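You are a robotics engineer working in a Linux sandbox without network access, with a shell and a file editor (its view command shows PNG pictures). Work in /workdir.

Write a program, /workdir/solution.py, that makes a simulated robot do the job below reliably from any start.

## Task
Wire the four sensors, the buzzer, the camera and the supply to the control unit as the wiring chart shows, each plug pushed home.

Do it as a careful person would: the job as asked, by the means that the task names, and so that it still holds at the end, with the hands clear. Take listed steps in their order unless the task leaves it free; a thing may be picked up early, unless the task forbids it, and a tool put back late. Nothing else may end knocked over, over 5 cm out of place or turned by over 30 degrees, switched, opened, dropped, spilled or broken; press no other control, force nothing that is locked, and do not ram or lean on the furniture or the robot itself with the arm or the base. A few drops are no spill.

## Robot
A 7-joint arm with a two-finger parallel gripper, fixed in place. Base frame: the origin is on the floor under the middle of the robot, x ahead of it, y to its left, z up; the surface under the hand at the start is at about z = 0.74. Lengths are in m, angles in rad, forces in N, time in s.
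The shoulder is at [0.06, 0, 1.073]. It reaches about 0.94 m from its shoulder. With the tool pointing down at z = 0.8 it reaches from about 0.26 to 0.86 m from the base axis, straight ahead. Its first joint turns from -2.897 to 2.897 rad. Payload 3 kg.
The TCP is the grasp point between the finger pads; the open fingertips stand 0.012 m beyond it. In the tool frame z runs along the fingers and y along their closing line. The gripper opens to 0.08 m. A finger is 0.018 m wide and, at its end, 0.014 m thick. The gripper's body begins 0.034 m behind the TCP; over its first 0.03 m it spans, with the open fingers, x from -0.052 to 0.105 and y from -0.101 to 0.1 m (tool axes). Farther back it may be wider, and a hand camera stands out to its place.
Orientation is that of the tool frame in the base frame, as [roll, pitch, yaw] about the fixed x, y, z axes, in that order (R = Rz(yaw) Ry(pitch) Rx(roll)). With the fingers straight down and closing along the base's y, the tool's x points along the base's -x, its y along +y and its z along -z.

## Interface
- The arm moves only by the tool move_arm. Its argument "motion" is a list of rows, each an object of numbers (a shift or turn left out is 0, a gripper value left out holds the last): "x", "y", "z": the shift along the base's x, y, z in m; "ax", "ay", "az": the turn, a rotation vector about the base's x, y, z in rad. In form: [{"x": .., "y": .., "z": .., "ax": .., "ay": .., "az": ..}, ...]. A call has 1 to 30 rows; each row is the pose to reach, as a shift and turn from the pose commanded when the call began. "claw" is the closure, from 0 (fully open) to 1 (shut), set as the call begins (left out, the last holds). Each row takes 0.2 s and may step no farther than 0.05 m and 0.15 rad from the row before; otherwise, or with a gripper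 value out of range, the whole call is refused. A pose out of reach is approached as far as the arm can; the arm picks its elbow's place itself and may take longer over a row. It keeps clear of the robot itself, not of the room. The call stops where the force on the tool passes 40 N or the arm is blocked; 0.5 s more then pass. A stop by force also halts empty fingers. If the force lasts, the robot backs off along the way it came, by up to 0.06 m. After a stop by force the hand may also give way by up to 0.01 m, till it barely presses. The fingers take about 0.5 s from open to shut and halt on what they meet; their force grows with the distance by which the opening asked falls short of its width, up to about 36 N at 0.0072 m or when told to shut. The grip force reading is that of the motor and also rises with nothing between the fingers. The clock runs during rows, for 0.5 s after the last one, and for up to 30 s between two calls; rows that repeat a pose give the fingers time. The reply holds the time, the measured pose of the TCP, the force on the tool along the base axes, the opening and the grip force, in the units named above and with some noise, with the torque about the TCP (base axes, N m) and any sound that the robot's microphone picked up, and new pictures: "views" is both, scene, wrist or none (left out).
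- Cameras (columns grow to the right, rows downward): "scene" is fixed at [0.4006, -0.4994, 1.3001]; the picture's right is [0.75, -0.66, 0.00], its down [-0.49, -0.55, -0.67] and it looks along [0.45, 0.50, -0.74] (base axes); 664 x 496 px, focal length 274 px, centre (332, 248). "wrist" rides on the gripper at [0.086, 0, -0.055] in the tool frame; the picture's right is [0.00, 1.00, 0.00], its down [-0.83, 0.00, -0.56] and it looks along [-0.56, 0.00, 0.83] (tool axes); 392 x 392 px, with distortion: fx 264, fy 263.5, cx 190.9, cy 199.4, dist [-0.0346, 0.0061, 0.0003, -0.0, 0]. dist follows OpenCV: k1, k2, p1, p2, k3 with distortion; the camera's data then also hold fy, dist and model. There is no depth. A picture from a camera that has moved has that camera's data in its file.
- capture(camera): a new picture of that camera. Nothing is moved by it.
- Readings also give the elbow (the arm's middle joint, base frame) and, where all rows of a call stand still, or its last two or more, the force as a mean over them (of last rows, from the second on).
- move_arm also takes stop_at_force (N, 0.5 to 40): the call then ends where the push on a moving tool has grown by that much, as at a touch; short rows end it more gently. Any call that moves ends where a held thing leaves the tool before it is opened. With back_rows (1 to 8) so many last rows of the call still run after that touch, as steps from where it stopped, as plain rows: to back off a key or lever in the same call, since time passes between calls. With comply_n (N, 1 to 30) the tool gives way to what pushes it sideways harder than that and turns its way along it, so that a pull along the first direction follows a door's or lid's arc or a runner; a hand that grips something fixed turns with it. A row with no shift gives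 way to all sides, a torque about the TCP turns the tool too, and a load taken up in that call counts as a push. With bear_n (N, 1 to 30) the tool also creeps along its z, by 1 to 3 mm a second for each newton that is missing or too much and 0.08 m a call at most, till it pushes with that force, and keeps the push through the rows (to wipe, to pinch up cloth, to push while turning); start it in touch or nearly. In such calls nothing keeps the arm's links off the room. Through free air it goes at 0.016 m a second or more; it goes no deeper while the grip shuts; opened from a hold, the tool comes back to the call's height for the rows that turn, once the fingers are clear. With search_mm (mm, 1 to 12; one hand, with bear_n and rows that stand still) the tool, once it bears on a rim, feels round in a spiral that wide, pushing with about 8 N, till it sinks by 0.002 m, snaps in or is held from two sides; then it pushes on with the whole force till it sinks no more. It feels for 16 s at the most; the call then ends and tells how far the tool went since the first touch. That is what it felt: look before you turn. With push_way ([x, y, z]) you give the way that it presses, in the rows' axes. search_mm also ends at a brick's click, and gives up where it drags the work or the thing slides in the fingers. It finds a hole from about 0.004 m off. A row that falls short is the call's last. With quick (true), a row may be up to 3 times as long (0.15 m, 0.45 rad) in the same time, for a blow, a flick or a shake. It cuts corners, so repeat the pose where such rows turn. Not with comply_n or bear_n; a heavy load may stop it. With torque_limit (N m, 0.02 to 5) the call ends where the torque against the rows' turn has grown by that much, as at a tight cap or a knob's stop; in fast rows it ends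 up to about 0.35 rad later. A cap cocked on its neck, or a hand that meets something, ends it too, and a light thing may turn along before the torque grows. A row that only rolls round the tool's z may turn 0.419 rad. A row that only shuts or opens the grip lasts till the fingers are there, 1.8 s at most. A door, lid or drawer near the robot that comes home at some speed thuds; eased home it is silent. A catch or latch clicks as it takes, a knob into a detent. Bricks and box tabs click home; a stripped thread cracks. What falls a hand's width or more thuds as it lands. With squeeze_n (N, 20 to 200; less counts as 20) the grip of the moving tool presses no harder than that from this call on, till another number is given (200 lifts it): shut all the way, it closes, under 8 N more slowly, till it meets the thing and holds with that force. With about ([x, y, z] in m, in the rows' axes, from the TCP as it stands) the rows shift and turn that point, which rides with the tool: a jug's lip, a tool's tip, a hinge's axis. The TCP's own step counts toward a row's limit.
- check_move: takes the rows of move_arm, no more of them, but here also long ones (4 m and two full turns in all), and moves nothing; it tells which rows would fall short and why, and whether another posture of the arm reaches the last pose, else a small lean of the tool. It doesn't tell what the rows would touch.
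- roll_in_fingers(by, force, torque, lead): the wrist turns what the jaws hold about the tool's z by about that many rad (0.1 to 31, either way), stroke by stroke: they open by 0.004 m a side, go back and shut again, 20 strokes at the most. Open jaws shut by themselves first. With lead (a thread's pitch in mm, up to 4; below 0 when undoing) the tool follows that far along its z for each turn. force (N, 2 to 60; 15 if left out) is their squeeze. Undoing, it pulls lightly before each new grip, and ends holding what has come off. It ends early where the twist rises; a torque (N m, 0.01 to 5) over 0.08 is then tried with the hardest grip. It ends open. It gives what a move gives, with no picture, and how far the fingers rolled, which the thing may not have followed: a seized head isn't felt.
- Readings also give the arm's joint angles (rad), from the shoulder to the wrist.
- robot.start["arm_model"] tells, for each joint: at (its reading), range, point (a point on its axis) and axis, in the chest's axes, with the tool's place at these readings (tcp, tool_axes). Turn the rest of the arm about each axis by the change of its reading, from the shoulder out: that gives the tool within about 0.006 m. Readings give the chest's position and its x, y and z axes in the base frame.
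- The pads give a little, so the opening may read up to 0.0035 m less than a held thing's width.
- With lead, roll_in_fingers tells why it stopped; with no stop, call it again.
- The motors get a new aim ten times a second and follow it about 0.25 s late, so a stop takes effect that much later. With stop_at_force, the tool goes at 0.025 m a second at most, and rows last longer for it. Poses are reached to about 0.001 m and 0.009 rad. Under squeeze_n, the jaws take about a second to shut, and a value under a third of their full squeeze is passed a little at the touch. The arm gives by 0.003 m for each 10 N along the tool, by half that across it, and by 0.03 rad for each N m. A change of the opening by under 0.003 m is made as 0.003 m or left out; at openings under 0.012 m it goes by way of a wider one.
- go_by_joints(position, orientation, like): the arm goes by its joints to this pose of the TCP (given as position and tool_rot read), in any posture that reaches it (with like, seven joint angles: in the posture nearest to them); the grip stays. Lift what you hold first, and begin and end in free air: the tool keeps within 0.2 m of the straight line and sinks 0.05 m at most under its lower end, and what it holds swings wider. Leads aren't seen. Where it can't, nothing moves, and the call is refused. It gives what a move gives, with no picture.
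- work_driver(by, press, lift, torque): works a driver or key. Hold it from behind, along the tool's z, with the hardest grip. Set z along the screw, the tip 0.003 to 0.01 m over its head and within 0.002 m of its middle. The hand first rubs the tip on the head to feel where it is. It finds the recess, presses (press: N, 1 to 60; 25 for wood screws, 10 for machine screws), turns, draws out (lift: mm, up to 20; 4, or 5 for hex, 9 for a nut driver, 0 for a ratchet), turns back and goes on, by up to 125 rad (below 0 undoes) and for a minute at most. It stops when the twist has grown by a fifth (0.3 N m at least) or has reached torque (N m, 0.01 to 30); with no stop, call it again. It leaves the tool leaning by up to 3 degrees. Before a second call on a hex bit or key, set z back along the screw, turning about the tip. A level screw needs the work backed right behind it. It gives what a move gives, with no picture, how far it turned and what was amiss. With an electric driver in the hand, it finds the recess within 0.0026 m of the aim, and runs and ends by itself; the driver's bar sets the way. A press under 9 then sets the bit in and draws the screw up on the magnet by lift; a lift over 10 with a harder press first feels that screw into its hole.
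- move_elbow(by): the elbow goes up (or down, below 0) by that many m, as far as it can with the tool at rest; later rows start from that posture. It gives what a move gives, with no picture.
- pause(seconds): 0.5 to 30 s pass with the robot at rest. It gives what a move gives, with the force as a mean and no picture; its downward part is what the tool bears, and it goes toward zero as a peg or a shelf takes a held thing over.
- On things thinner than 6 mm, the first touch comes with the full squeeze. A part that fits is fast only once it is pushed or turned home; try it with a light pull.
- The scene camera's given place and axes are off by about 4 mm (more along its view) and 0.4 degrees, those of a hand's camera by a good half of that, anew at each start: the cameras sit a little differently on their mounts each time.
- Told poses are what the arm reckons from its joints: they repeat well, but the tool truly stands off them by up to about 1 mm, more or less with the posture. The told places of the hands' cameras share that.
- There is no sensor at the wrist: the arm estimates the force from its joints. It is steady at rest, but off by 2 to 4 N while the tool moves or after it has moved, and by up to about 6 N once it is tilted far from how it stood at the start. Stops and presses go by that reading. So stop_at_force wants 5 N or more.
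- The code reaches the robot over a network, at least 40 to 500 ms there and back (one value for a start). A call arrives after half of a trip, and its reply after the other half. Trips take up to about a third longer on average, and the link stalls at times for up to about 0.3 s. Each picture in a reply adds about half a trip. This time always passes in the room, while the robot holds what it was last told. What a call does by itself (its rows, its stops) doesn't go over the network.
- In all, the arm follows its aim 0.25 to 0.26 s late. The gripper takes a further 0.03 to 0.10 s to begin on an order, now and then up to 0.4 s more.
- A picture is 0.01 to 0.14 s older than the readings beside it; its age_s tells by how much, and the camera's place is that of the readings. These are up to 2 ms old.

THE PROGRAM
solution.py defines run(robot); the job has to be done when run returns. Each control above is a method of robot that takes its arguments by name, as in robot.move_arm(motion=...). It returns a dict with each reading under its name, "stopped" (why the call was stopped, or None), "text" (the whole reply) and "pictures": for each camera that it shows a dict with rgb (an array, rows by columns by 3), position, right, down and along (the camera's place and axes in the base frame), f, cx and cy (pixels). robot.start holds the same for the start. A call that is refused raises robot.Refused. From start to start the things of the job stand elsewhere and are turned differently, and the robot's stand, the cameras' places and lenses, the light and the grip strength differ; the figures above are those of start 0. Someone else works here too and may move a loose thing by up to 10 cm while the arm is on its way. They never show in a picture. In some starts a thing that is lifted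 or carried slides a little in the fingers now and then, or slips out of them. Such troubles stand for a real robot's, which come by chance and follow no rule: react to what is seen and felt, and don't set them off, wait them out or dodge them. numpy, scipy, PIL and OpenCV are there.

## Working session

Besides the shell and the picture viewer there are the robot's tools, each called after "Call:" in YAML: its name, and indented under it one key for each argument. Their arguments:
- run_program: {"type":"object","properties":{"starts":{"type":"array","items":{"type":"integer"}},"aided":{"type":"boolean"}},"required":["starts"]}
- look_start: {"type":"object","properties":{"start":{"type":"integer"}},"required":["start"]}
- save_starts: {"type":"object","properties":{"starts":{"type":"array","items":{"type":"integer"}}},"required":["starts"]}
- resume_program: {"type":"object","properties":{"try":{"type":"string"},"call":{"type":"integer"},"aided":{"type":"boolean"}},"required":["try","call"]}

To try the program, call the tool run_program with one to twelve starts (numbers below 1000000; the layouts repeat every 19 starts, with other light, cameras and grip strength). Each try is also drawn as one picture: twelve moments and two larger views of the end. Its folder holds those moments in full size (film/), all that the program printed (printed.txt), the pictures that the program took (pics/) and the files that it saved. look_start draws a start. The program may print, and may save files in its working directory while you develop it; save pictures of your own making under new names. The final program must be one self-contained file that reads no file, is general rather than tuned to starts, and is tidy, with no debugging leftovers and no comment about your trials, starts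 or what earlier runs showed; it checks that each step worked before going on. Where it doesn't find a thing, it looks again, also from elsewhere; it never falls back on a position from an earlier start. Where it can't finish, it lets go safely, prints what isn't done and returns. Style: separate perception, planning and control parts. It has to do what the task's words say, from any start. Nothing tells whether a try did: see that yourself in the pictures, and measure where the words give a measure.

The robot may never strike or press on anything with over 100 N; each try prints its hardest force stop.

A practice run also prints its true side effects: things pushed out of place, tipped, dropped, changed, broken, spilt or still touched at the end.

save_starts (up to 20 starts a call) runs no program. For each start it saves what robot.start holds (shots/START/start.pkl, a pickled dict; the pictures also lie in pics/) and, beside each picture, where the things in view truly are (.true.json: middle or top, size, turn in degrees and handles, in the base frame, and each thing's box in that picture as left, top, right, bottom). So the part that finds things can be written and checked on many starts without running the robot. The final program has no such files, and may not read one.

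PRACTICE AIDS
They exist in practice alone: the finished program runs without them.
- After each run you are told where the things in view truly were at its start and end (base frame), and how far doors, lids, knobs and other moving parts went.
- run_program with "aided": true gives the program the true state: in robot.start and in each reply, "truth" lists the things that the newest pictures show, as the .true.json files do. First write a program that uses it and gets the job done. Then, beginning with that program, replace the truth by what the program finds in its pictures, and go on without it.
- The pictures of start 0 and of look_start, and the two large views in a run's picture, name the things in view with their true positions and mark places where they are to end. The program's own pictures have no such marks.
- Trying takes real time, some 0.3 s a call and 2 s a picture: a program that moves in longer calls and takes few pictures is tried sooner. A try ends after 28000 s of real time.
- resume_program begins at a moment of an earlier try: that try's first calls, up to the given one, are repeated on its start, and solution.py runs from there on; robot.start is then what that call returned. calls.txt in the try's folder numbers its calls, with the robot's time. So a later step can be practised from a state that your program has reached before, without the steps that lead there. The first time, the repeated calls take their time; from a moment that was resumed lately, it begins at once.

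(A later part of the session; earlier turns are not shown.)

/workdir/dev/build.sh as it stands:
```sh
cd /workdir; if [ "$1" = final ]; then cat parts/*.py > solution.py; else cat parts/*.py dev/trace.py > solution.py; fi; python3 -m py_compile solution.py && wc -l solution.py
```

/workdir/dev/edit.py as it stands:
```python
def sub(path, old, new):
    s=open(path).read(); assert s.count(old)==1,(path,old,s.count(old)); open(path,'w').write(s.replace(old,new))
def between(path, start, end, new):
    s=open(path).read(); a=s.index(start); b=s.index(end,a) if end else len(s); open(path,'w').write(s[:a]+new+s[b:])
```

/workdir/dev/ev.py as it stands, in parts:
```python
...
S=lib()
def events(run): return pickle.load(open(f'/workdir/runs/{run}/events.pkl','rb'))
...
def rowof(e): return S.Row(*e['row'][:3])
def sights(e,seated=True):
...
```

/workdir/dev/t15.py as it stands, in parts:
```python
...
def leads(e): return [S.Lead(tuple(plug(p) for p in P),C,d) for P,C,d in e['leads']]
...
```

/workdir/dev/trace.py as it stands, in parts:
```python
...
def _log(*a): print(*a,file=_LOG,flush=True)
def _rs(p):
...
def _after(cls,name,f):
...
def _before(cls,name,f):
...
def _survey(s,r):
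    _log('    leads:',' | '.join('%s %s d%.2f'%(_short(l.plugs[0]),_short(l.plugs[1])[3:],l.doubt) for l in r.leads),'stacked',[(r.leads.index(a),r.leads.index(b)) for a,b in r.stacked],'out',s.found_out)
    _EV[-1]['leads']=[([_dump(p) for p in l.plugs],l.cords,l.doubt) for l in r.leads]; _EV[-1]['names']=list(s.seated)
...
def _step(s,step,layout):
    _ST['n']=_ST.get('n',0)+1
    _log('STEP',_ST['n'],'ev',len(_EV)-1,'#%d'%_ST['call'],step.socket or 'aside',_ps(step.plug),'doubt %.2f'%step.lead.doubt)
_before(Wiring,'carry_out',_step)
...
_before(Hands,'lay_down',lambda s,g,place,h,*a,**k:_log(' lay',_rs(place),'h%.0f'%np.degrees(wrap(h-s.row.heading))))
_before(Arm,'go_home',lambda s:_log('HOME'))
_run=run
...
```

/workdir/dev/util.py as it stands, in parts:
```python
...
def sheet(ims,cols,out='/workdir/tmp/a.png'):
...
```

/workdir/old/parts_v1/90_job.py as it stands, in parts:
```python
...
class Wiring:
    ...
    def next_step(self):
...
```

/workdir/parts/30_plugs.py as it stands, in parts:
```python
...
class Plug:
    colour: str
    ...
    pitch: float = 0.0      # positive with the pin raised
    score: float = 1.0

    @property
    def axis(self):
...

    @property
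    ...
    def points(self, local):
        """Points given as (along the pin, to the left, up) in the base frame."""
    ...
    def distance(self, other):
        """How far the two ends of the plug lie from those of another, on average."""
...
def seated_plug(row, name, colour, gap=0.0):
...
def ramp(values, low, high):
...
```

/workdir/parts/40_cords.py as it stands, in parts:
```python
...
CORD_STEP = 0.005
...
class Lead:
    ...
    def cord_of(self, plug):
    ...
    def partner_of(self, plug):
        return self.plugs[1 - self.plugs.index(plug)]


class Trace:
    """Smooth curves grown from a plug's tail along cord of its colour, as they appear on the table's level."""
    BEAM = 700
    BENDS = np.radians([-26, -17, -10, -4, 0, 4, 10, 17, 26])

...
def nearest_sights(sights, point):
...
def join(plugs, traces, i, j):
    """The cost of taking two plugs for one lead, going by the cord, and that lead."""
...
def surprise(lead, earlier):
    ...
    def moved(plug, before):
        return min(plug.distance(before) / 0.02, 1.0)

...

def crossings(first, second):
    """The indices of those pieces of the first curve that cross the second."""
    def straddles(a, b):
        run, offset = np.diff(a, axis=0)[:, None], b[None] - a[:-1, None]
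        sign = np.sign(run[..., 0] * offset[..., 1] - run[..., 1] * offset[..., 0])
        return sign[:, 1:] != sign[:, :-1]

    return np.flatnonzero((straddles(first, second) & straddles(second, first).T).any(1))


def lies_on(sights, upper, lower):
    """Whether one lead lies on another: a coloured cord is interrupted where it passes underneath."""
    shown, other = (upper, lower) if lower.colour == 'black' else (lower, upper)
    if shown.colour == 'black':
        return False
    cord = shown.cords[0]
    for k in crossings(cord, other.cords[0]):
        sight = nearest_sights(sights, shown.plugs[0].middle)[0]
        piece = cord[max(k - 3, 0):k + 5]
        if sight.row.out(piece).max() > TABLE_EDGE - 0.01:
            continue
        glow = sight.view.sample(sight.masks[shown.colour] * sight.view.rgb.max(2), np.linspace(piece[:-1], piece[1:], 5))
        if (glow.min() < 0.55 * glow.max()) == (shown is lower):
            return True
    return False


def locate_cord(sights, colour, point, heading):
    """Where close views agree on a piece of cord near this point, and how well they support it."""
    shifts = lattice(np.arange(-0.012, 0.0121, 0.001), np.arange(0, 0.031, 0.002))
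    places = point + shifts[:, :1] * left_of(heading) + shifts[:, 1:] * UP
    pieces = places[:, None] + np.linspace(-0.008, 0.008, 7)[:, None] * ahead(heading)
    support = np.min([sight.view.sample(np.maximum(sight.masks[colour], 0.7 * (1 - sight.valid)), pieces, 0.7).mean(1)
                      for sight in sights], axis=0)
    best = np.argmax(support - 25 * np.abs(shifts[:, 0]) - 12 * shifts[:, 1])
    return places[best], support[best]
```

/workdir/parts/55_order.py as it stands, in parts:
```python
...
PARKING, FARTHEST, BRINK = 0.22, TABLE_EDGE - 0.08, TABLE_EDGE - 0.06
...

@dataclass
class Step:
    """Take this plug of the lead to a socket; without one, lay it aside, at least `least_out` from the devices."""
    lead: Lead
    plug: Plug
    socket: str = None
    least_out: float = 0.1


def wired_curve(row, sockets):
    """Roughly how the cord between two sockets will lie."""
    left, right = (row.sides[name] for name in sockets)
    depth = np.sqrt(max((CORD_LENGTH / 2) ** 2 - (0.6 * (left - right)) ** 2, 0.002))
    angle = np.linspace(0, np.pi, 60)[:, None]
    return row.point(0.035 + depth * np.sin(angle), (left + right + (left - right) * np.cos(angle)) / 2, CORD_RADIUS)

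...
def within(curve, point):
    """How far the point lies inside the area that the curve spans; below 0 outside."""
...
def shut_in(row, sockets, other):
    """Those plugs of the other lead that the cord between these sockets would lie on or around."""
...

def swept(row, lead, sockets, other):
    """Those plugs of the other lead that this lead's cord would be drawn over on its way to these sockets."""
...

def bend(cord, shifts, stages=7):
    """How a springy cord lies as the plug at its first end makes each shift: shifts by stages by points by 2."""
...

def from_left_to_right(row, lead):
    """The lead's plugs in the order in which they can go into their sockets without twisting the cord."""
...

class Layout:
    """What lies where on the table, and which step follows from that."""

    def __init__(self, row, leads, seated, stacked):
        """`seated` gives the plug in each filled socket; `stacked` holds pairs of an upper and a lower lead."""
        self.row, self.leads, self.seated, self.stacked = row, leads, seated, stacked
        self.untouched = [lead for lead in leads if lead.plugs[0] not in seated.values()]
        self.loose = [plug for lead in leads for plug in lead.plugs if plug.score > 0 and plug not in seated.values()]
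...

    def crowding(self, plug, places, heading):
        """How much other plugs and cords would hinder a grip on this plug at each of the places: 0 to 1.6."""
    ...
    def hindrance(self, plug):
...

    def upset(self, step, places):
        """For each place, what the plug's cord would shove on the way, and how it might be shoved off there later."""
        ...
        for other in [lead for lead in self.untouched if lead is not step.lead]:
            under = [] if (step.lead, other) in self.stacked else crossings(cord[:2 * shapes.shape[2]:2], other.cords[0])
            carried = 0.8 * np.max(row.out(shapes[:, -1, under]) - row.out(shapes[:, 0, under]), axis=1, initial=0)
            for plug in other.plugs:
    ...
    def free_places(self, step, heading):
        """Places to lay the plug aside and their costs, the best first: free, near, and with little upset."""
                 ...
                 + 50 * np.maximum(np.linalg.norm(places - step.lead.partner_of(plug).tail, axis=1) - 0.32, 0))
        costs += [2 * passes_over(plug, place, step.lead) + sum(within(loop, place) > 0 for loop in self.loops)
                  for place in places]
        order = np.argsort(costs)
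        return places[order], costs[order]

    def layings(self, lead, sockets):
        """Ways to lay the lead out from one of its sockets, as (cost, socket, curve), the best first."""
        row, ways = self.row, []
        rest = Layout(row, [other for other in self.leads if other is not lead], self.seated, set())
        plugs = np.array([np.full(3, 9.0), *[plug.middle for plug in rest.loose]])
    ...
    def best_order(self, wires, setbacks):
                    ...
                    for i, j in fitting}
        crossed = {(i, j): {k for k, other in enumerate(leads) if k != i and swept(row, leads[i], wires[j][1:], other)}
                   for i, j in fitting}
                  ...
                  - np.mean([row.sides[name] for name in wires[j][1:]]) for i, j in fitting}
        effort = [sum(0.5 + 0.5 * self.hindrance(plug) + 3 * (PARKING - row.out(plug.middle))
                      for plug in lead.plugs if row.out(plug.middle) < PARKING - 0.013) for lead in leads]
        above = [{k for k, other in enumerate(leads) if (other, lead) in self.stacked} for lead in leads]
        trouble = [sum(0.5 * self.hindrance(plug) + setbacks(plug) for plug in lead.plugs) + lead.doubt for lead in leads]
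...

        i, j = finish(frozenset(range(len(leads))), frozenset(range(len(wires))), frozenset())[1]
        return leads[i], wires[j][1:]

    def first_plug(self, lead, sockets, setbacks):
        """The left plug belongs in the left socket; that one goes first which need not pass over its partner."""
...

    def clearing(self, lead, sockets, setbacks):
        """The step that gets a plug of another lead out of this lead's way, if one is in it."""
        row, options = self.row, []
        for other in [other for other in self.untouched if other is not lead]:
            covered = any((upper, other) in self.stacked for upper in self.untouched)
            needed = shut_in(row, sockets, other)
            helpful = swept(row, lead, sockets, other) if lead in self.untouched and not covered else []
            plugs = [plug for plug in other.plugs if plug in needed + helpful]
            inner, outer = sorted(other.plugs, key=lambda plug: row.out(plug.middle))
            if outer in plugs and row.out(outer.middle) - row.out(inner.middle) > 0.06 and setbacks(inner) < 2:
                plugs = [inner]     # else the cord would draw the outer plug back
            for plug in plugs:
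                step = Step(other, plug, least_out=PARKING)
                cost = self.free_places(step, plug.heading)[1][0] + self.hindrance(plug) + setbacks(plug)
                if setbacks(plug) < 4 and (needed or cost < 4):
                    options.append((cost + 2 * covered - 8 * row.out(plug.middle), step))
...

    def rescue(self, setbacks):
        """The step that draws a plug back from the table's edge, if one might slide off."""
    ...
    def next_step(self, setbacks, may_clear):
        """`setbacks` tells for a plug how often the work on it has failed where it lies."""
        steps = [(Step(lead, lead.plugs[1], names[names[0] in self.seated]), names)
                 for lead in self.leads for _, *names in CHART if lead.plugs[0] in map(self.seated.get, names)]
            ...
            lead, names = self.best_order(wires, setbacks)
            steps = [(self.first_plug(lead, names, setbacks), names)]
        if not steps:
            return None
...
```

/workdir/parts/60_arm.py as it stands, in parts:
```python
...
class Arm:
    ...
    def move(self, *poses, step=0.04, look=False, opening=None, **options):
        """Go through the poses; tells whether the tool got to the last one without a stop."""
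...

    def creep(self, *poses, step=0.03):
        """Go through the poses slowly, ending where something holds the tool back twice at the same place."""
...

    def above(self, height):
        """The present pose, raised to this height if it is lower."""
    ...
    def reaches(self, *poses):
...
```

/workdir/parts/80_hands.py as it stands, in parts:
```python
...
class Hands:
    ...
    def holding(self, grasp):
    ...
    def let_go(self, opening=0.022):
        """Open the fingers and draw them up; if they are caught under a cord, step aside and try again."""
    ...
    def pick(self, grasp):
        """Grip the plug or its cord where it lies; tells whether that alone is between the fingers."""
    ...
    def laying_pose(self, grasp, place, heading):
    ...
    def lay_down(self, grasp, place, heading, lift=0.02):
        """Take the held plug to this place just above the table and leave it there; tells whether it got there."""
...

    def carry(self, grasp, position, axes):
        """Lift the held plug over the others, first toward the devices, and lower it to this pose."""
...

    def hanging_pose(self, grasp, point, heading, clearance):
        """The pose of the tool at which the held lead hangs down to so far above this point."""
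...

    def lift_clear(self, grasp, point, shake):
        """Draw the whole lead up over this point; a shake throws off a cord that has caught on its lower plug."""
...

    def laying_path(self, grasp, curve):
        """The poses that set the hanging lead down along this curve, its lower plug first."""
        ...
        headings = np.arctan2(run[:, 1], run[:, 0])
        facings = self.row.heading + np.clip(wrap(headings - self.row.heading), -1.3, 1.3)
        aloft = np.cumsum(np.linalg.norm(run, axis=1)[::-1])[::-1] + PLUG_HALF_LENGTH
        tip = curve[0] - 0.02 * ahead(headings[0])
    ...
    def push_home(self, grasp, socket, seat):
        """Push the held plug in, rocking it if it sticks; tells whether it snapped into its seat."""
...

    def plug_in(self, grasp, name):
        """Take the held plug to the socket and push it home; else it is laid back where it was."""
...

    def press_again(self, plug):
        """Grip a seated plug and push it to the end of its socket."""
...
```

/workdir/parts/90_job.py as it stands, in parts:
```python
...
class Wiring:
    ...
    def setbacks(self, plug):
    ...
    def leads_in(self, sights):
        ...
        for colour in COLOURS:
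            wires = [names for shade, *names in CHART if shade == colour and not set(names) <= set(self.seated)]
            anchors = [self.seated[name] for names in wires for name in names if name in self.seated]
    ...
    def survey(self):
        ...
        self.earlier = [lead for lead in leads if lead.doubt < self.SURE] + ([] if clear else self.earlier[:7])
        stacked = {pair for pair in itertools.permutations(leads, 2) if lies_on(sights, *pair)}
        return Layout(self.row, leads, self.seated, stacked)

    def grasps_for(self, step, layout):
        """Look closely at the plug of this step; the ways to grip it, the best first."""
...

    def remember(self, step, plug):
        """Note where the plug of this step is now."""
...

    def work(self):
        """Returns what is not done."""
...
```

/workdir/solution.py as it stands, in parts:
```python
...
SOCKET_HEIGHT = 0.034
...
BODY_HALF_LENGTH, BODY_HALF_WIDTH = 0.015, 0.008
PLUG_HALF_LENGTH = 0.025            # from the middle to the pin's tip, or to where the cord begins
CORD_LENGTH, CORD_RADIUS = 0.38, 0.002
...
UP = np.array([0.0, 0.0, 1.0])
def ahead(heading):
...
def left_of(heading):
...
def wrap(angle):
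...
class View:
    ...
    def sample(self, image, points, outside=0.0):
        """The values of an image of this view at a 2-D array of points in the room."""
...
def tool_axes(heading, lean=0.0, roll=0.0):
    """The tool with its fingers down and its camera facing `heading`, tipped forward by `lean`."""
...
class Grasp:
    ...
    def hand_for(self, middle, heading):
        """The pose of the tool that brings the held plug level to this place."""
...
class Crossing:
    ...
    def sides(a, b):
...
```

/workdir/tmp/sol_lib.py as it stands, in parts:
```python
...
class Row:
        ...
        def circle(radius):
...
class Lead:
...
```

```bash
cd /workdir; cat > tmp/e1.py <<'E'
import sys; sys.path.insert(0,'dev')
from edit import *
P='parts/'
sub(P+'30_plugs.py',"    score: float = 1.0\n","    score: float = 1.0\n    spread: float = 0.02    # how far from this place it may be found at the next look\n")
sub(P+'40_cords.py',"min(plug.distance(before) / 0.02, 1.0)","min(plug.distance(before) / before.spread, 1.0)")
between(P+'40_cords.py','def crossings(first','def locate_cord','''def crossings(first, second):
    """Where two curves cross, as pairs of indices on the first and on the second."""
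    def straddles(a, b):
        run, offset = np.diff(a, axis=0)[:, None], b[None] - a[:-1, None]
        sign = np.sign(run[..., 0] * offset[..., 1] - run[..., 1] * offset[..., 0])
        return sign[:, 1:] != sign[:, :-1]

    return np.argwhere(straddles(first, second) & straddles(second, first).T)


def unbroken(sights, colour, course, index, crossed):
    """How well a cord shows at a crossing: near 1 on top, near 0 underneath. `crossed` lists all its crossings."""
    if colour == 'black':
        return 0.6
    steps = np.arange(max(index - 10, 0), min(index + 11, len(course) - 1), 0.25)
    line = np.stack([np.interp(steps, np.arange(len(course)), column) for column in course.T], 1)
    across = np.cross(UP, np.gradient(line, axis=0)) / (0.25 * CORD_STEP)
    sight = nearest_sights(sights, course[index])[0]
    strip = line[:, None] + np.linspace(-0.003, 0.003, 7)[:, None] * across[:, None]
    glow = sight.view.sample(sight.masks[colour] * sight.view.rgb.max(2), strip).max(1)
    gaps = np.abs(steps[:, None] - np.r_[index, crossed] - 0.5)
    on_sleeve = np.abs(np.minimum(steps, len(course) - 1 - steps) - 7) < 1.8
    here = (gaps[:, 0] <= np.minimum(gaps.min(1), 3)) & ~on_sleeve
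    return glow[here].min(initial=255) / (np.percentile(glow, 80) + 1)


def find_covers(sights, leads):
    """Where one lead lies on another, as (upper, lower, place). Where it can't be told, both ways are listed."""
    courses = {lead: lead.course() for lead in leads}
    meets = {(a, b): crossings(courses[a], courses[b]) for a, b in itertools.permutations(leads, 2)}

    def shown(lead, index):
        crossed = np.concatenate([meets[lead, other][:, 0] for other in leads if other is not lead])
        return unbroken(sights, lead.colour, courses[lead], index, crossed)

    return [(upper, lower, courses[lower][j]) for (upper, lower), pairs in meets.items() for i, j in pairs
            if shown(upper, i) > shown(lower, j) - 0.1]


''')
sub(P+'40_cords.py',"""        return self.plugs[1 - self.plugs.index(plug)]
""","""        return self.plugs[1 - self.plugs.index(plug)]

    def course(self):
        \"\"\"The line from the front of the first plug along the cord to the front of the second.\"\"\"
        body = np.outer(np.arange(BODY_HALF_LENGTH, 0.001 - PLUG_HALF_LENGTH, -CORD_STEP), [1, 0, 0])
        return np.vstack([self.plugs[0].points(body), self.cords[0], self.plugs[1].points(body[::-1])])
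""")
O=P+'55_order.py'
between(O,'@dataclass\nclass Step','def wired_curve','''@dataclass
class Step:
    """Take this plug of the lead to one of the sockets; without any, lay it aside at least `least_out` from the devices."""
    lead: Lead
    plug: Plug
    sockets: tuple = ()
    least_out: float = 0.1


def eased(row, heading):
    """The heading nearest to this one that the wrist keeps with ease."""
    return row.heading + np.clip(wrap(heading - row.heading), -1.3, 1.3)


''')
between(O,'def swept','def bend','')
between(O,'def from_left_to_right','class Layout','')
between(O,'    def __init__(self, row, leads','        self.untouched','''    def __init__(self, row, leads, seated, covers=()):
        """`seated` gives the plug in each filled socket; `covers` tells where one lead lies on another."""
        self.row, self.leads, self.seated, self.covers = row, leads, seated, covers
''')
sub(O,'''    def crowding(self''','''    def lying_on(self, lead):
        return {upper for upper, lower, _ in self.covers if lower is lead}

    def first_catch(self, lead, plug):
        """How many steps from this plug its cord first runs under another; None if it lies on top."""
        cord = lead.cord_of(plug)
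        catches = [np.linalg.norm(cord - place, axis=1).argmin() for _, lower, place in self.covers if lower is lead]
        return min([*catches, *[k for loop in self.loops for k, _ in crossings(cord, loop)]], default=None)

    def crowding(self''')
sub(O,"""            under = [] if (step.lead, other) in self.stacked else crossings(cord[:2 * shapes.shape[2]:2], other.cords[0])
""","""            under = crossings(cord[:2 * shapes.shape[2]:2], other.cords[0])[:, 0] if other in self.lying_on(step.lead) else []
""")
between(O,"        costs += [2 * passes_over","        order = np.argsort","""        costs += [sum(within(loop, place) > 0 for loop in self.loops) for place in places]
""")
sub(O,'''    def layings(self''','''    def lifting_points(self, step):
        """Points to draw the lead up over, the best first: where it is caught, or else by its other plug."""
        row, cord, catch = self.row, step.lead.cord_of(step.plug), self.first_catch(step.lead, step.plug)
        point = cord[-8] if catch is None else cord[max(catch - 4, 0)]
        point = row.point(np.clip(row.out(point), 0.1, 0.21), row.side(point), 0.0)
        radius = np.linalg.norm(point[:2])
        return [point * (1 + (0.57 / radius - 1) * share) for share in (0.0, 0.25, 0.5, 1.0)]

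    def layings(self''')
sub(O,"self.seated, set())","self.seated)")
between(O,"        crossed = {(i, j)","        effort =","")
between(O,"        above = [{k","        i, j = finish(",'''        above = [{k for k, other in enumerate(leads) if other in self.lying_on(lead)} for lead in leads]
        trouble = [min(self.awkwardness(lead, plug) + setbacks(plug) for plug in lead.plugs) for lead in leads]

        @functools.lru_cache(None)
        def finish(open_leads, open_wires, cleared):
            ways = []
            for i, j in fitting:
                if i in open_leads and j in open_wires:
                    clear = (enclosed[i, j] & open_leads) - cleared
                    cost = (sum(effort[k] + 2 * bool(above[k] & (open_leads - {i})) for k in clear)
                            + len(above[i] & open_leads) + trouble[i] * (len(open_leads) == len(leads)))
                    rest = open_leads - {i}
                    ways.append((cost + finish(rest, open_wires - {j}, (cleared | clear) & rest)[0], (i, j)))
            return min(ways, default=(0.0, None))

''')
sub(O,'''    def upset(self''','''    def awkwardness(self, lead, plug):
        """How hard it would be to grip the lead by this plug and draw it out."""
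        catch = self.first_catch(lead, plug)
        return (self.hindrance(plug) + 1.5 * ramp(abs(wrap(plug.heading - self.row.heading)), 1.7, 2.6)
                + (0.0 if catch is None else 0.4 * (1 - catch * CORD_STEP / CORD_LENGTH)))

    def upset(self''')
between(O,"    def first_plug","    def rescue",'''    def clearing(self, lead, sockets, setbacks):
        """The step that gets a plug of another lead out of this lead's way, if one is in it."""
        row, options = self.row, []
        for other in [other for other in self.untouched if other is not lead]:
            plugs = shut_in(row, sockets, other)
            inner, outer = sorted(other.plugs, key=lambda plug: row.out(plug.middle))
            if outer in plugs and inner in plugs and row.out(outer.middle) - row.out(inner.middle) > 0.06 and setbacks(inner) < 2:
                plugs = [inner]     # else the cord would draw the outer plug back
            for plug in [plug for plug in plugs if setbacks(plug) < 4]:
                step = Step(other, plug, least_out=PARKING)
                cost = self.free_places(step, plug.heading)[1][0] + self.hindrance(plug) + setbacks(plug)
                options.append((cost + 2 * bool(self.lying_on(other)) - 8 * row.out(plug.middle), step))
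        return min(options, key=lambda option: option[0])[1] if options else None

''')
sub(O,"if outer in plugs and inner in plugs and row.out","if outer in plugs and row.out")
sub(O,"Step(lead, lead.plugs[1], names[names[0] in self.seated]), names)","Step(lead, lead.plugs[1], (names[names[0] in self.seated],)), names)")
sub(O,"            steps = [(self.first_plug(lead, names, setbacks), names)]\n","""            plug = min(lead.plugs, key=lambda plug: self.awkwardness(lead, plug) + setbacks(plug))
            steps = [(Step(lead, plug, names), names)]
""")
H=P+'80_hands.py'
between(H,'    def carry(self','    def hanging_pose','''    def carry(self, grasp, socket):
        """Lift the held plug over the others, first toward the devices."""
        arm, row = self.arm, self.row
        out, side = row.out(arm.position), row.side(arm.position)
        inward = row.point(min(out, 0.09), side + 0.25 * (row.sides[socket] - side), self.CARRY_HEIGHT)
        return arm.creep((arm.position + 0.02 * UP, arm.axes), (inward, arm.axes))

''')
between(H,'    def lift_clear','    def laying_path','''    def lift_clear(self, grasp, top, axes, shake):
        """Draw the whole lead up to this pose; a shake throws off a cord that has caught on its lower plug."""
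        arm = self.arm
        if not arm.creep((arm.position + 0.03 * UP, arm.axes), (top - 0.35 * UP, axes), (top, axes), loosely=True):
            return False
        if shake:
            for way in (left_of(self.row.heading), ahead(self.row.heading)):
                arm.move(*[(top - 0.02 * UP + swing * way, axes) for swing in (0.03, -0.03, 0.03, -0.03, 0)], step=0.048)
        return self.holding(grasp)

''')
sub(H,"        facings = self.row.heading + np.clip(wrap(headings - self.row.heading), -1.3, 1.3)\n","        facings = eased(self.row, headings)\n")
between(H,'    def plug_in(self','    def press_again','''    def insert(self, grasp, name):
        """Lower the held plug before the socket and push it home; tells whether it sits there."""
        arm = self.arm
        seat, axes = grasp.hand_for(seated_plug(self.row, name, grasp.plug.colour).middle, self.row.heading)
        ready = seat - self.STAND_OFF * ahead(self.row.heading)
        if not (self.holding(grasp) and arm.creep((ready + 0.042 * UP, axes), (ready, axes)) and self.holding(grasp)):
            return False
        arm.move((ready, axes))
        if not self.push_home(grasp, self.row.socket(name), seat):
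            arm.move((ready, axes), step=0.005)
            return False
        self.let_go()
        return True

    def give_up(self, grasp, place, heading):
        """After a failure, leave the plug at this place if it is still held."""
        if self.holding(grasp):
            self.lay_down(grasp, place, heading)
        else:
            self.let_go()

''')
A=P+'60_arm.py'
between(A,'    def creep','    def above','''    def creep(self, *poses, step=0.03, loosely=False):
        """Go through the poses slowly, ending where something holds the tool back twice at the same place.

        With `loosely`, a pose that is a little out of reach is passed as nearly as the arm can.
        """
        for pose in poses:
            stops = []
            while not self.move(pose, step=step, stop_at_force=8):
                if 'force' not in (self.reply['stopped'] or ''):
                    if loosely:
                        break
                    return False
                if len(stops) > 2 or any(np.linalg.norm(self.position - stop) < 0.02 for stop in stops):
                    return False
                stops.append(self.position)
        return True

''')
J=P+'90_job.py'
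between(J,"        stacked = {pair","    def grasps_for","""        return Layout(self.row, leads, self.seated, find_covers(sights, leads))

""")
between(J,"    def remember","    def work",'''    def remember(self, step, plug, partner=None):
        """Note where the plug of this step is now, and its partner if that has moved too."""
        plugs = (plug, partner or step.lead.partner_of(step.plug))
        self.earlier = [replace(step.lead, plugs=plugs), *[lead for lead in self.earlier if lead is not step.lead]]

    def note_seated(self, step, socket, partner=None):
        self.seated[socket] = seated_plug(self.row, socket, step.plug.colour)
        self.remember(step, self.seated[socket], partner)
        self.clearings = self.detours = 0

    def plug_first_end(self, step, grasp, sockets, layout):
        """Lift the lead clear of all others, lay it out from a free place to the socket and plug it in."""
        arm, hands, row = self.arm, self.hands, self.row
        heading = eased(row, grasp.plug.heading)
        tops = [hands.hanging_pose(grasp, point, heading, 0.1) for point in layout.lifting_points(step)]
        top = next(filter(arm.reaches, tops), tops[-1])
        ways = [(socket, curve, hands.laying_path(grasp, curve)) for _, socket, curve in layout.layings(step.lead, step.sockets)
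                if socket in sockets][:40]
        socket, curve, path = next((way for way in ways if arm.reaches(way[2][0])), ways[0])
        if not hands.pick(grasp):
            return False
        if not hands.lift_clear(grasp, *top, shake=layout.first_catch(step.lead, step.plug) is not None):
            hands.give_up(grasp, grasp.plug.middle, heading)
            return False
        if not (arm.creep(*path, loosely=True) and hands.insert(grasp, socket)):
            hands.give_up(grasp, row.point(max(row.out(arm.position), 0.08), row.side(arm.position), 0.0), row.heading)
            return False
        self.note_seated(step, socket, Plug(step.plug.colour, curve[0], np.arctan2(*(curve[0] - curve[1])[1::-1]), spread=0.1))
        return True

    def plug_second_end(self, step, grasp, socket):
        hands = self.hands
        if not hands.pick(grasp):
            return False
        if not (hands.carry(grasp, socket) and hands.insert(grasp, socket)):
            hands.give_up(grasp, grasp.plug.middle, grasp.plug.heading)
            return False
        self.note_seated(step, socket)
        return True

    def lay_aside(self, step, grasp, layout):
        heading = grasp.plug.heading if grasp.kind == 'cord' else eased(self.row, grasp.plug.heading)
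        lift = 0.02 + 0.025 * min(self.detours, 2)      # higher each time, to shake off what hangs on
        self.clearings += 1
        self.detours = self.detours + 1 if step.sockets else 0
        for place in layout.free_places(step, heading)[0][:40:2]:
            if self.arm.reaches((grasp.position, grasp.axes), self.hands.laying_pose(grasp, place, heading)):
                if not (self.hands.pick(grasp) and self.hands.lay_down(grasp, place, heading, lift)):
                    return False
                self.remember(step, Plug(step.plug.colour, place, heading))
                return True
        return False

    def carry_out(self, step, layout):
        """Plug the step's plug in if it can be gripped for that, else lay it aside; tells whether that worked."""
        arm, first_end = self.arm, step.lead in layout.untouched
        plugging = step.sockets and (first_end or step.lead.doubt < self.SURE or self.detours > 1)

        @functools.lru_cache(None)
        def sockets_in_reach(lean):
            return [name for name in step.sockets if arm.reaches(
                (self.row.point(0.018, self.row.sides[name], SOCKET_HEIGHT + 0.01), tool_axes(self.row.heading, lean)))]

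        tested = []
        for grasp in self.grasps_for(step, layout):
            inserting = plugging and grasp.kind == 'plug'
            if grasp.cost > 25 or len(tested) > 30:
                break
            if inserting and not sockets_in_reach(grasp.lean):
                continue
            if any(np.allclose(grasp.axes, other.axes) and grasp.kind != 'cord' for other in tested):
                continue
            tested.append(grasp)
            if not arm.reaches((grasp.position, grasp.axes)):
                continue
            if not inserting:
                done = self.lay_aside(step, grasp, layout)
            elif first_end:
                done = self.plug_first_end(step, grasp, sockets_in_reach(grasp.lean), layout)
            else:
                done = self.plug_second_end(step, grasp, step.sockets[0])
            if not done:
                self.failures.append(grasp)
            return done
        return False

''')
T='dev/trace.py'
sub(T,"'stacked',[(r.leads.index(a),r.leads.index(b)) for a,b in r.stacked]","'stacked',[(r.leads.index(a),r.leads.index(b)) for a,b,_ in r.covers]")
sub(T,"step.socket or 'aside'","'/'.join(step.sockets).replace(' ','') or 'aside'")
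sub(T,"_before(Arm,'go_home'","""_after(Hands,'lift_clear',lambda s,r,g,top,axes,shake:_log(' lifted',r,_rs(top),'shake' if shake else ''))
def _seat(s,step,socket,partner=None):
    if partner:
        _log(' laid',socket,_rs(partner.middle)); _EV[-1]['notes'].append(('curve',np.array([partner.middle,partner.tail,s.row.socket(socket)])))
_before(Wiring,'note_seated',_seat)
_before(Arm,'go_home'""")
E
python3 tmp/e1.py && sh dev/build.sh; cat dev/steps.sh dev/st.sh; cat dev/t12.py; python3 -m pyflakes solution.py 2>&1 | head
```

```text
1657 solution.py
# one line per step
awk '/^STEP/{s=$0; sub(/ \[T.*\]/,"",s); g=""; x=""} /^ grasp/{g=g" <"$2" "$4">"} /^ lay/{g=g" lay"$2} /stopped in row|pop|thud/{ if($0 !~ /snap/) x=x"!"} /pop/{x=x"POP"} /thud/{x=x"THUD"} /^HOME/{x=x"HOME"} /^RESULT/{print s,g,x,$3}' runs/$1/log.txt | sed 's/STEP //; s/ p-\?[0-9]* s/ s/; s/doubt 0.0[0-9]//' ; tail -n1 runs/$1/log.txt
awk "/^STEP $2 /,/^RESULT $2 /" runs/$1/log.txt | grep -v "^ ev" | uniq -c | sed 's/^ *[0-9]* //; s/stop_at_force/F/; s/the force on the tool changed by as much as was/force/' | cut -c1-${3:-150}
"""replay the planner on logged surveys: t12.py run:ev,ev.. (draws the step)"""
import sys,time; sys.path.insert(0,'/workdir/dev')
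from ev import *; from sv import top
import re
ims=[]
for a in sys.argv[1:]:
    run,ks=a.split(':'); E=events(run)
    stk=[eval(re.search(r'stacked (\[.*\])',l)[1]) for l in open(f'/workdir/runs/{run}/log.txt') if 'leads:' in l]
    idx=[k for k,e in enumerate(E) if 'leads' in e]
    for k in map(int,ks.split(',')):
        e=E[k]; row=rowof(e); L=[S.Lead(tuple(plug(p) for p in P),C,d) for P,C,d in e['leads']]
        seated={n:plug(d) for n,d in zip(e['names'],e['seated'])}
        for l in L:
            for n,p in seated.items():
                if p.distance(l.plugs[0])<0.002: seated[n]=l.plugs[0]
        t0=time.process_time()
        lay=S.Layout(row,L,seated,{(L[i],L[j]) for i,j in stk[idx.index(k)]}); s=lay.next_step(lambda p:0,True)
        im,px=top(e,0.0011/0.68)
        if s.socket: to=row.socket(s.socket); c=0
        else: P,C=lay.free_places(s,s.plug.heading); to,c=P[0],C[0]
        cv2.arrowedLine(im,tuple(map(int,px(s.plug.middle))),tuple(map(int,px(to))),(255,0,255),2)
        cv2.putText(im,f'{run[4:]} ev{k} c{c:.1f} cpu{time.process_time()-t0:.1f}',(5,im.shape[0]-8),0,0.55,(0,255,0),2); ims.append(im)
sheet(ims,3)
python3.13: No module named pyflakes
```

```bash
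cd /workdir; cat > tmp/e2.py <<'E'
import sys; sys.path.insert(0,'dev')
from edit import *
between('parts/90_job.py',"    def remember","    def note_seated",'''    def remember(self, step, plug, partner=None):
        """Note where the plug of this step is now, and its partner if that has moved with it."""
        others = [lead for lead in self.earlier if lead is not step.lead]
        if partner or step.lead in self.earlier:
            self.earlier = [replace(step.lead, plugs=(plug, partner or step.lead.partner_of(step.plug))), *others]

''')
E
python3 tmp/e2.py; sh dev/build.sh
cat > dev/t12.py <<'E'
"""replay the planner on logged surveys: t12.py run:ev,ev.. (draws the step)"""
import sys,time; sys.path.insert(0,'/workdir/dev')
from ev import *; from sv import top
ims=[]
for a in sys.argv[1:]:
    run,ks=a.split(':'); E=events(run)
    for k in map(int,ks.split(',')):
        e=E[k]; row=rowof(e); L=[S.Lead(tuple(plug(p) for p in P),C,d) for P,C,d in e['leads']]
        seated={n:plug(d) for n,d in zip(e['names'],e['seated'])}
        for l in L:
            for n,p in seated.items():
                if p.distance(l.plugs[0])<0.002: seated[n]=l.plugs[0]
        G=sights(e); t0=time.process_time()
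        lay=S.Layout(row,L,seated,S.find_covers(G,L)); s=lay.next_step(lambda p:0,True)
        im,px=top(e,0.0011/0.62); pt=lambda p:tuple(map(int,px(p)))
        for u,l,p in lay.covers: cv2.circle(im,pt(p),4 if (u.colour,l.colour)!=('black','black') else 2,dict(black=(255,255,255),red=(0,0,255),blue=(255,0,0),yellow=(0,255,255))[u.colour],1)
        c=0
        if len(s.sockets)==2:
            c,so,cur=lay.layings(s.lead,s.sockets)[0]; to=lay.lifting_points(s)[0]; cv2.polylines(im,[px(cur)],False,(0,255,0),1)
        elif s.sockets: to=row.socket(s.sockets[0])
        else: P,C=lay.free_places(s,s.plug.heading); to,c=P[0],C[0]
        cv2.arrowedLine(im,pt(s.plug.middle),pt(to),(255,0,255),2)
        cv2.putText(im,f'{run[4:]} ev{k} c{c:.1f} cpu{time.process_time()-t0:.1f} {s.sockets}',(5,im.shape[0]-8),0,0.5,(0,255,0),2); ims.append(im)
sheet(ims,4)
E
grep -n "def lib" -A8 dev/util.py; ls runs | grep 014; python3 dev/t12.py $(ls runs | grep ^014 | sed 's/$/:0/') 016_start12:2 016_start31:2 016_start49:2 016_start18:2
```

```text
1658 solution.py
5:def lib():
6-    src=''.join(open(p).read() for p in sorted(glob.glob('/workdir/parts/*.py')))
7-    open('/workdir/tmp/sol_lib.py','w').write(src)
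8-    sys.path.insert(0,'/workdir/tmp'); import sol_lib; return sol_lib
9-def sheet(ims,cols,out='/workdir/tmp/a.png'):
10-    h=max(i.shape[0] for i in ims); w=max(i.shape[1] for i in ims)
11-    ims=[cv2.copyMakeBorder(i,0,h-i.shape[0],0,w-i.shape[1],cv2.BORDER_CONSTANT) for i in ims]
12-    while len(ims)%cols: ims.append(ims[0]*0)
13-    cv2.imwrite(out,np.vstack([np.hstack(ims[k:k+cols]) for k in range(0,len(ims),cols)]))
014_start12
014_start14
014_start35
014_start41
014_start42
014_start45
014_start46
014_start47
014_start48
014_start49
014_start51
014_start53Traceback (most recent call last):
  File "/workdir/dev/t12.py", line 8, in <module>
    e=E[k]; row=rowof(e); L=[S.Lead(tuple(plug(p) for p in P),C,d) for P,C,d in e['leads']]
                                                                                ~^^^^^^^^^
KeyError: 'leads'
```

View /workdir/tmp/a.png

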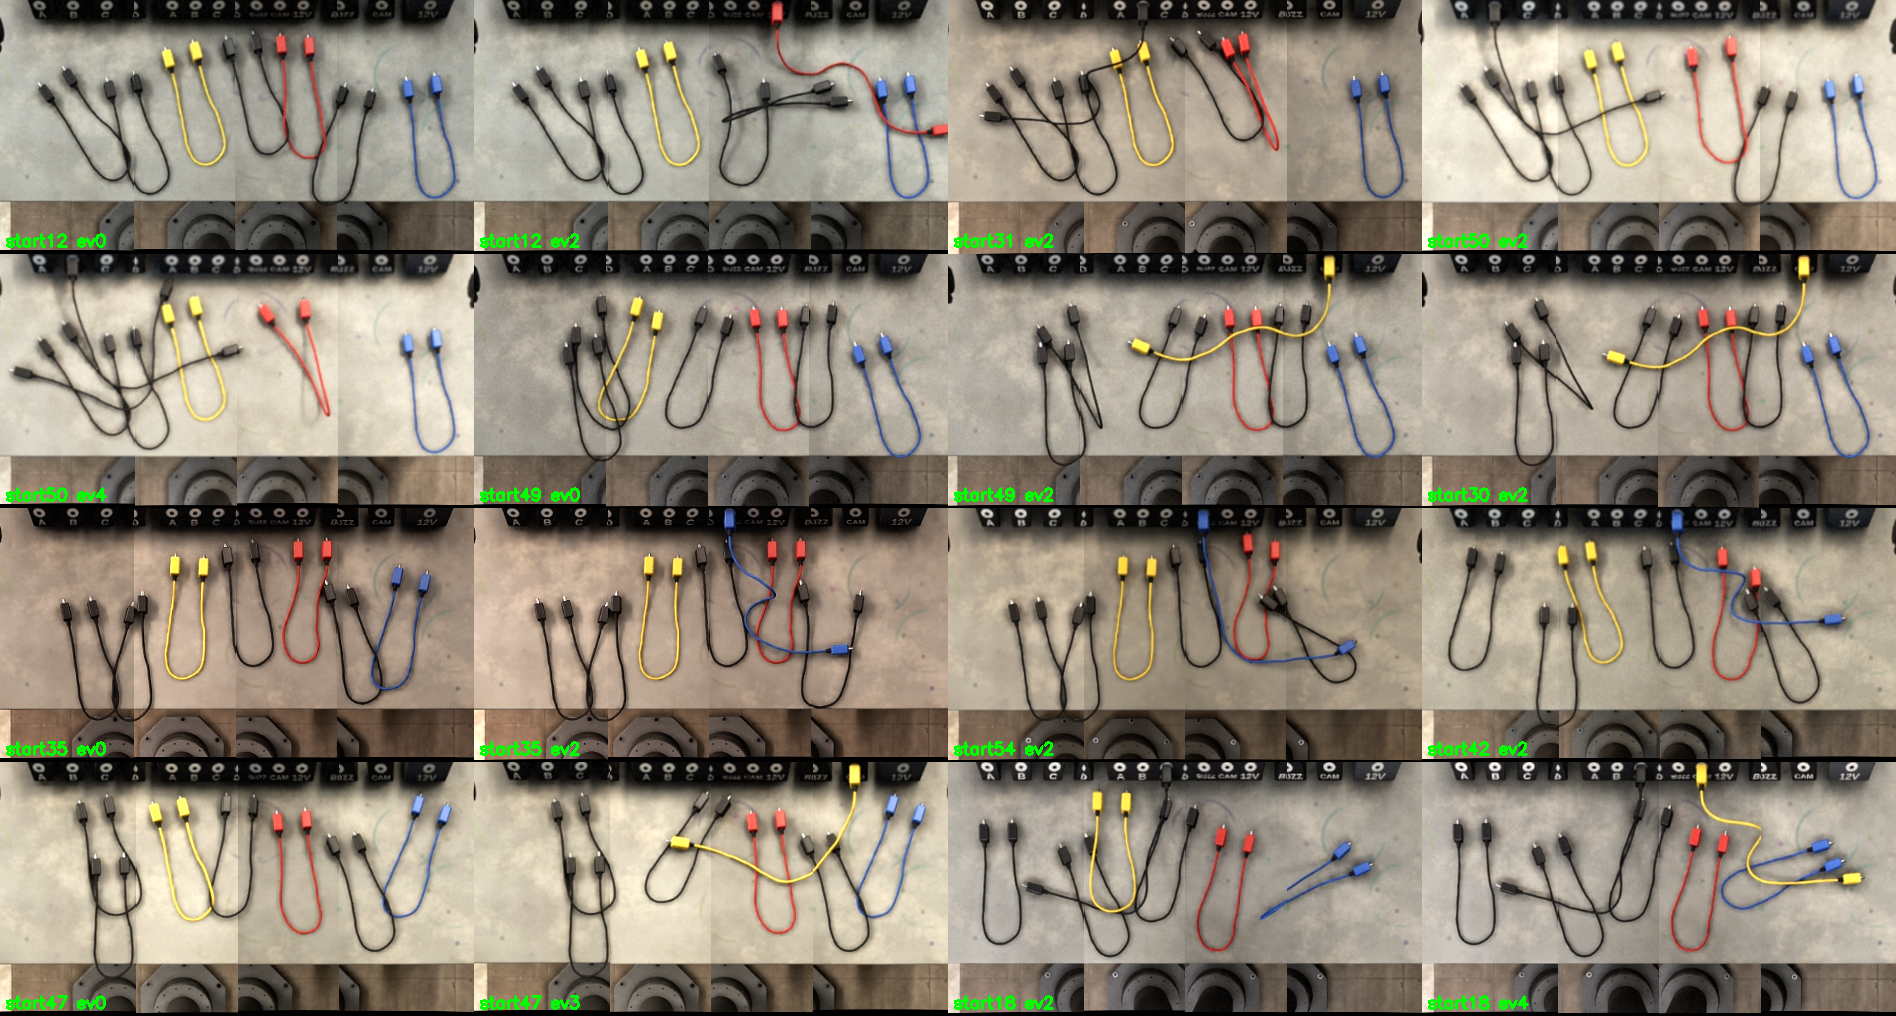

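```bash
cd /workdir; sed -i "s/        e=E\[k\]; row=rowof(e); L=/        k=min(j for j in range(k,len(E)) if 'leads' in E[j]); e=E[k]; row=rowof(e); L=/" dev/t12.py; python3 dev/t12.py $(ls runs | grep ^014 | sed 's/$/:0/') 016_start12:2 016_start31:2 016_start49:2 016_start18:2 && echo ok
```

```text
ok
```

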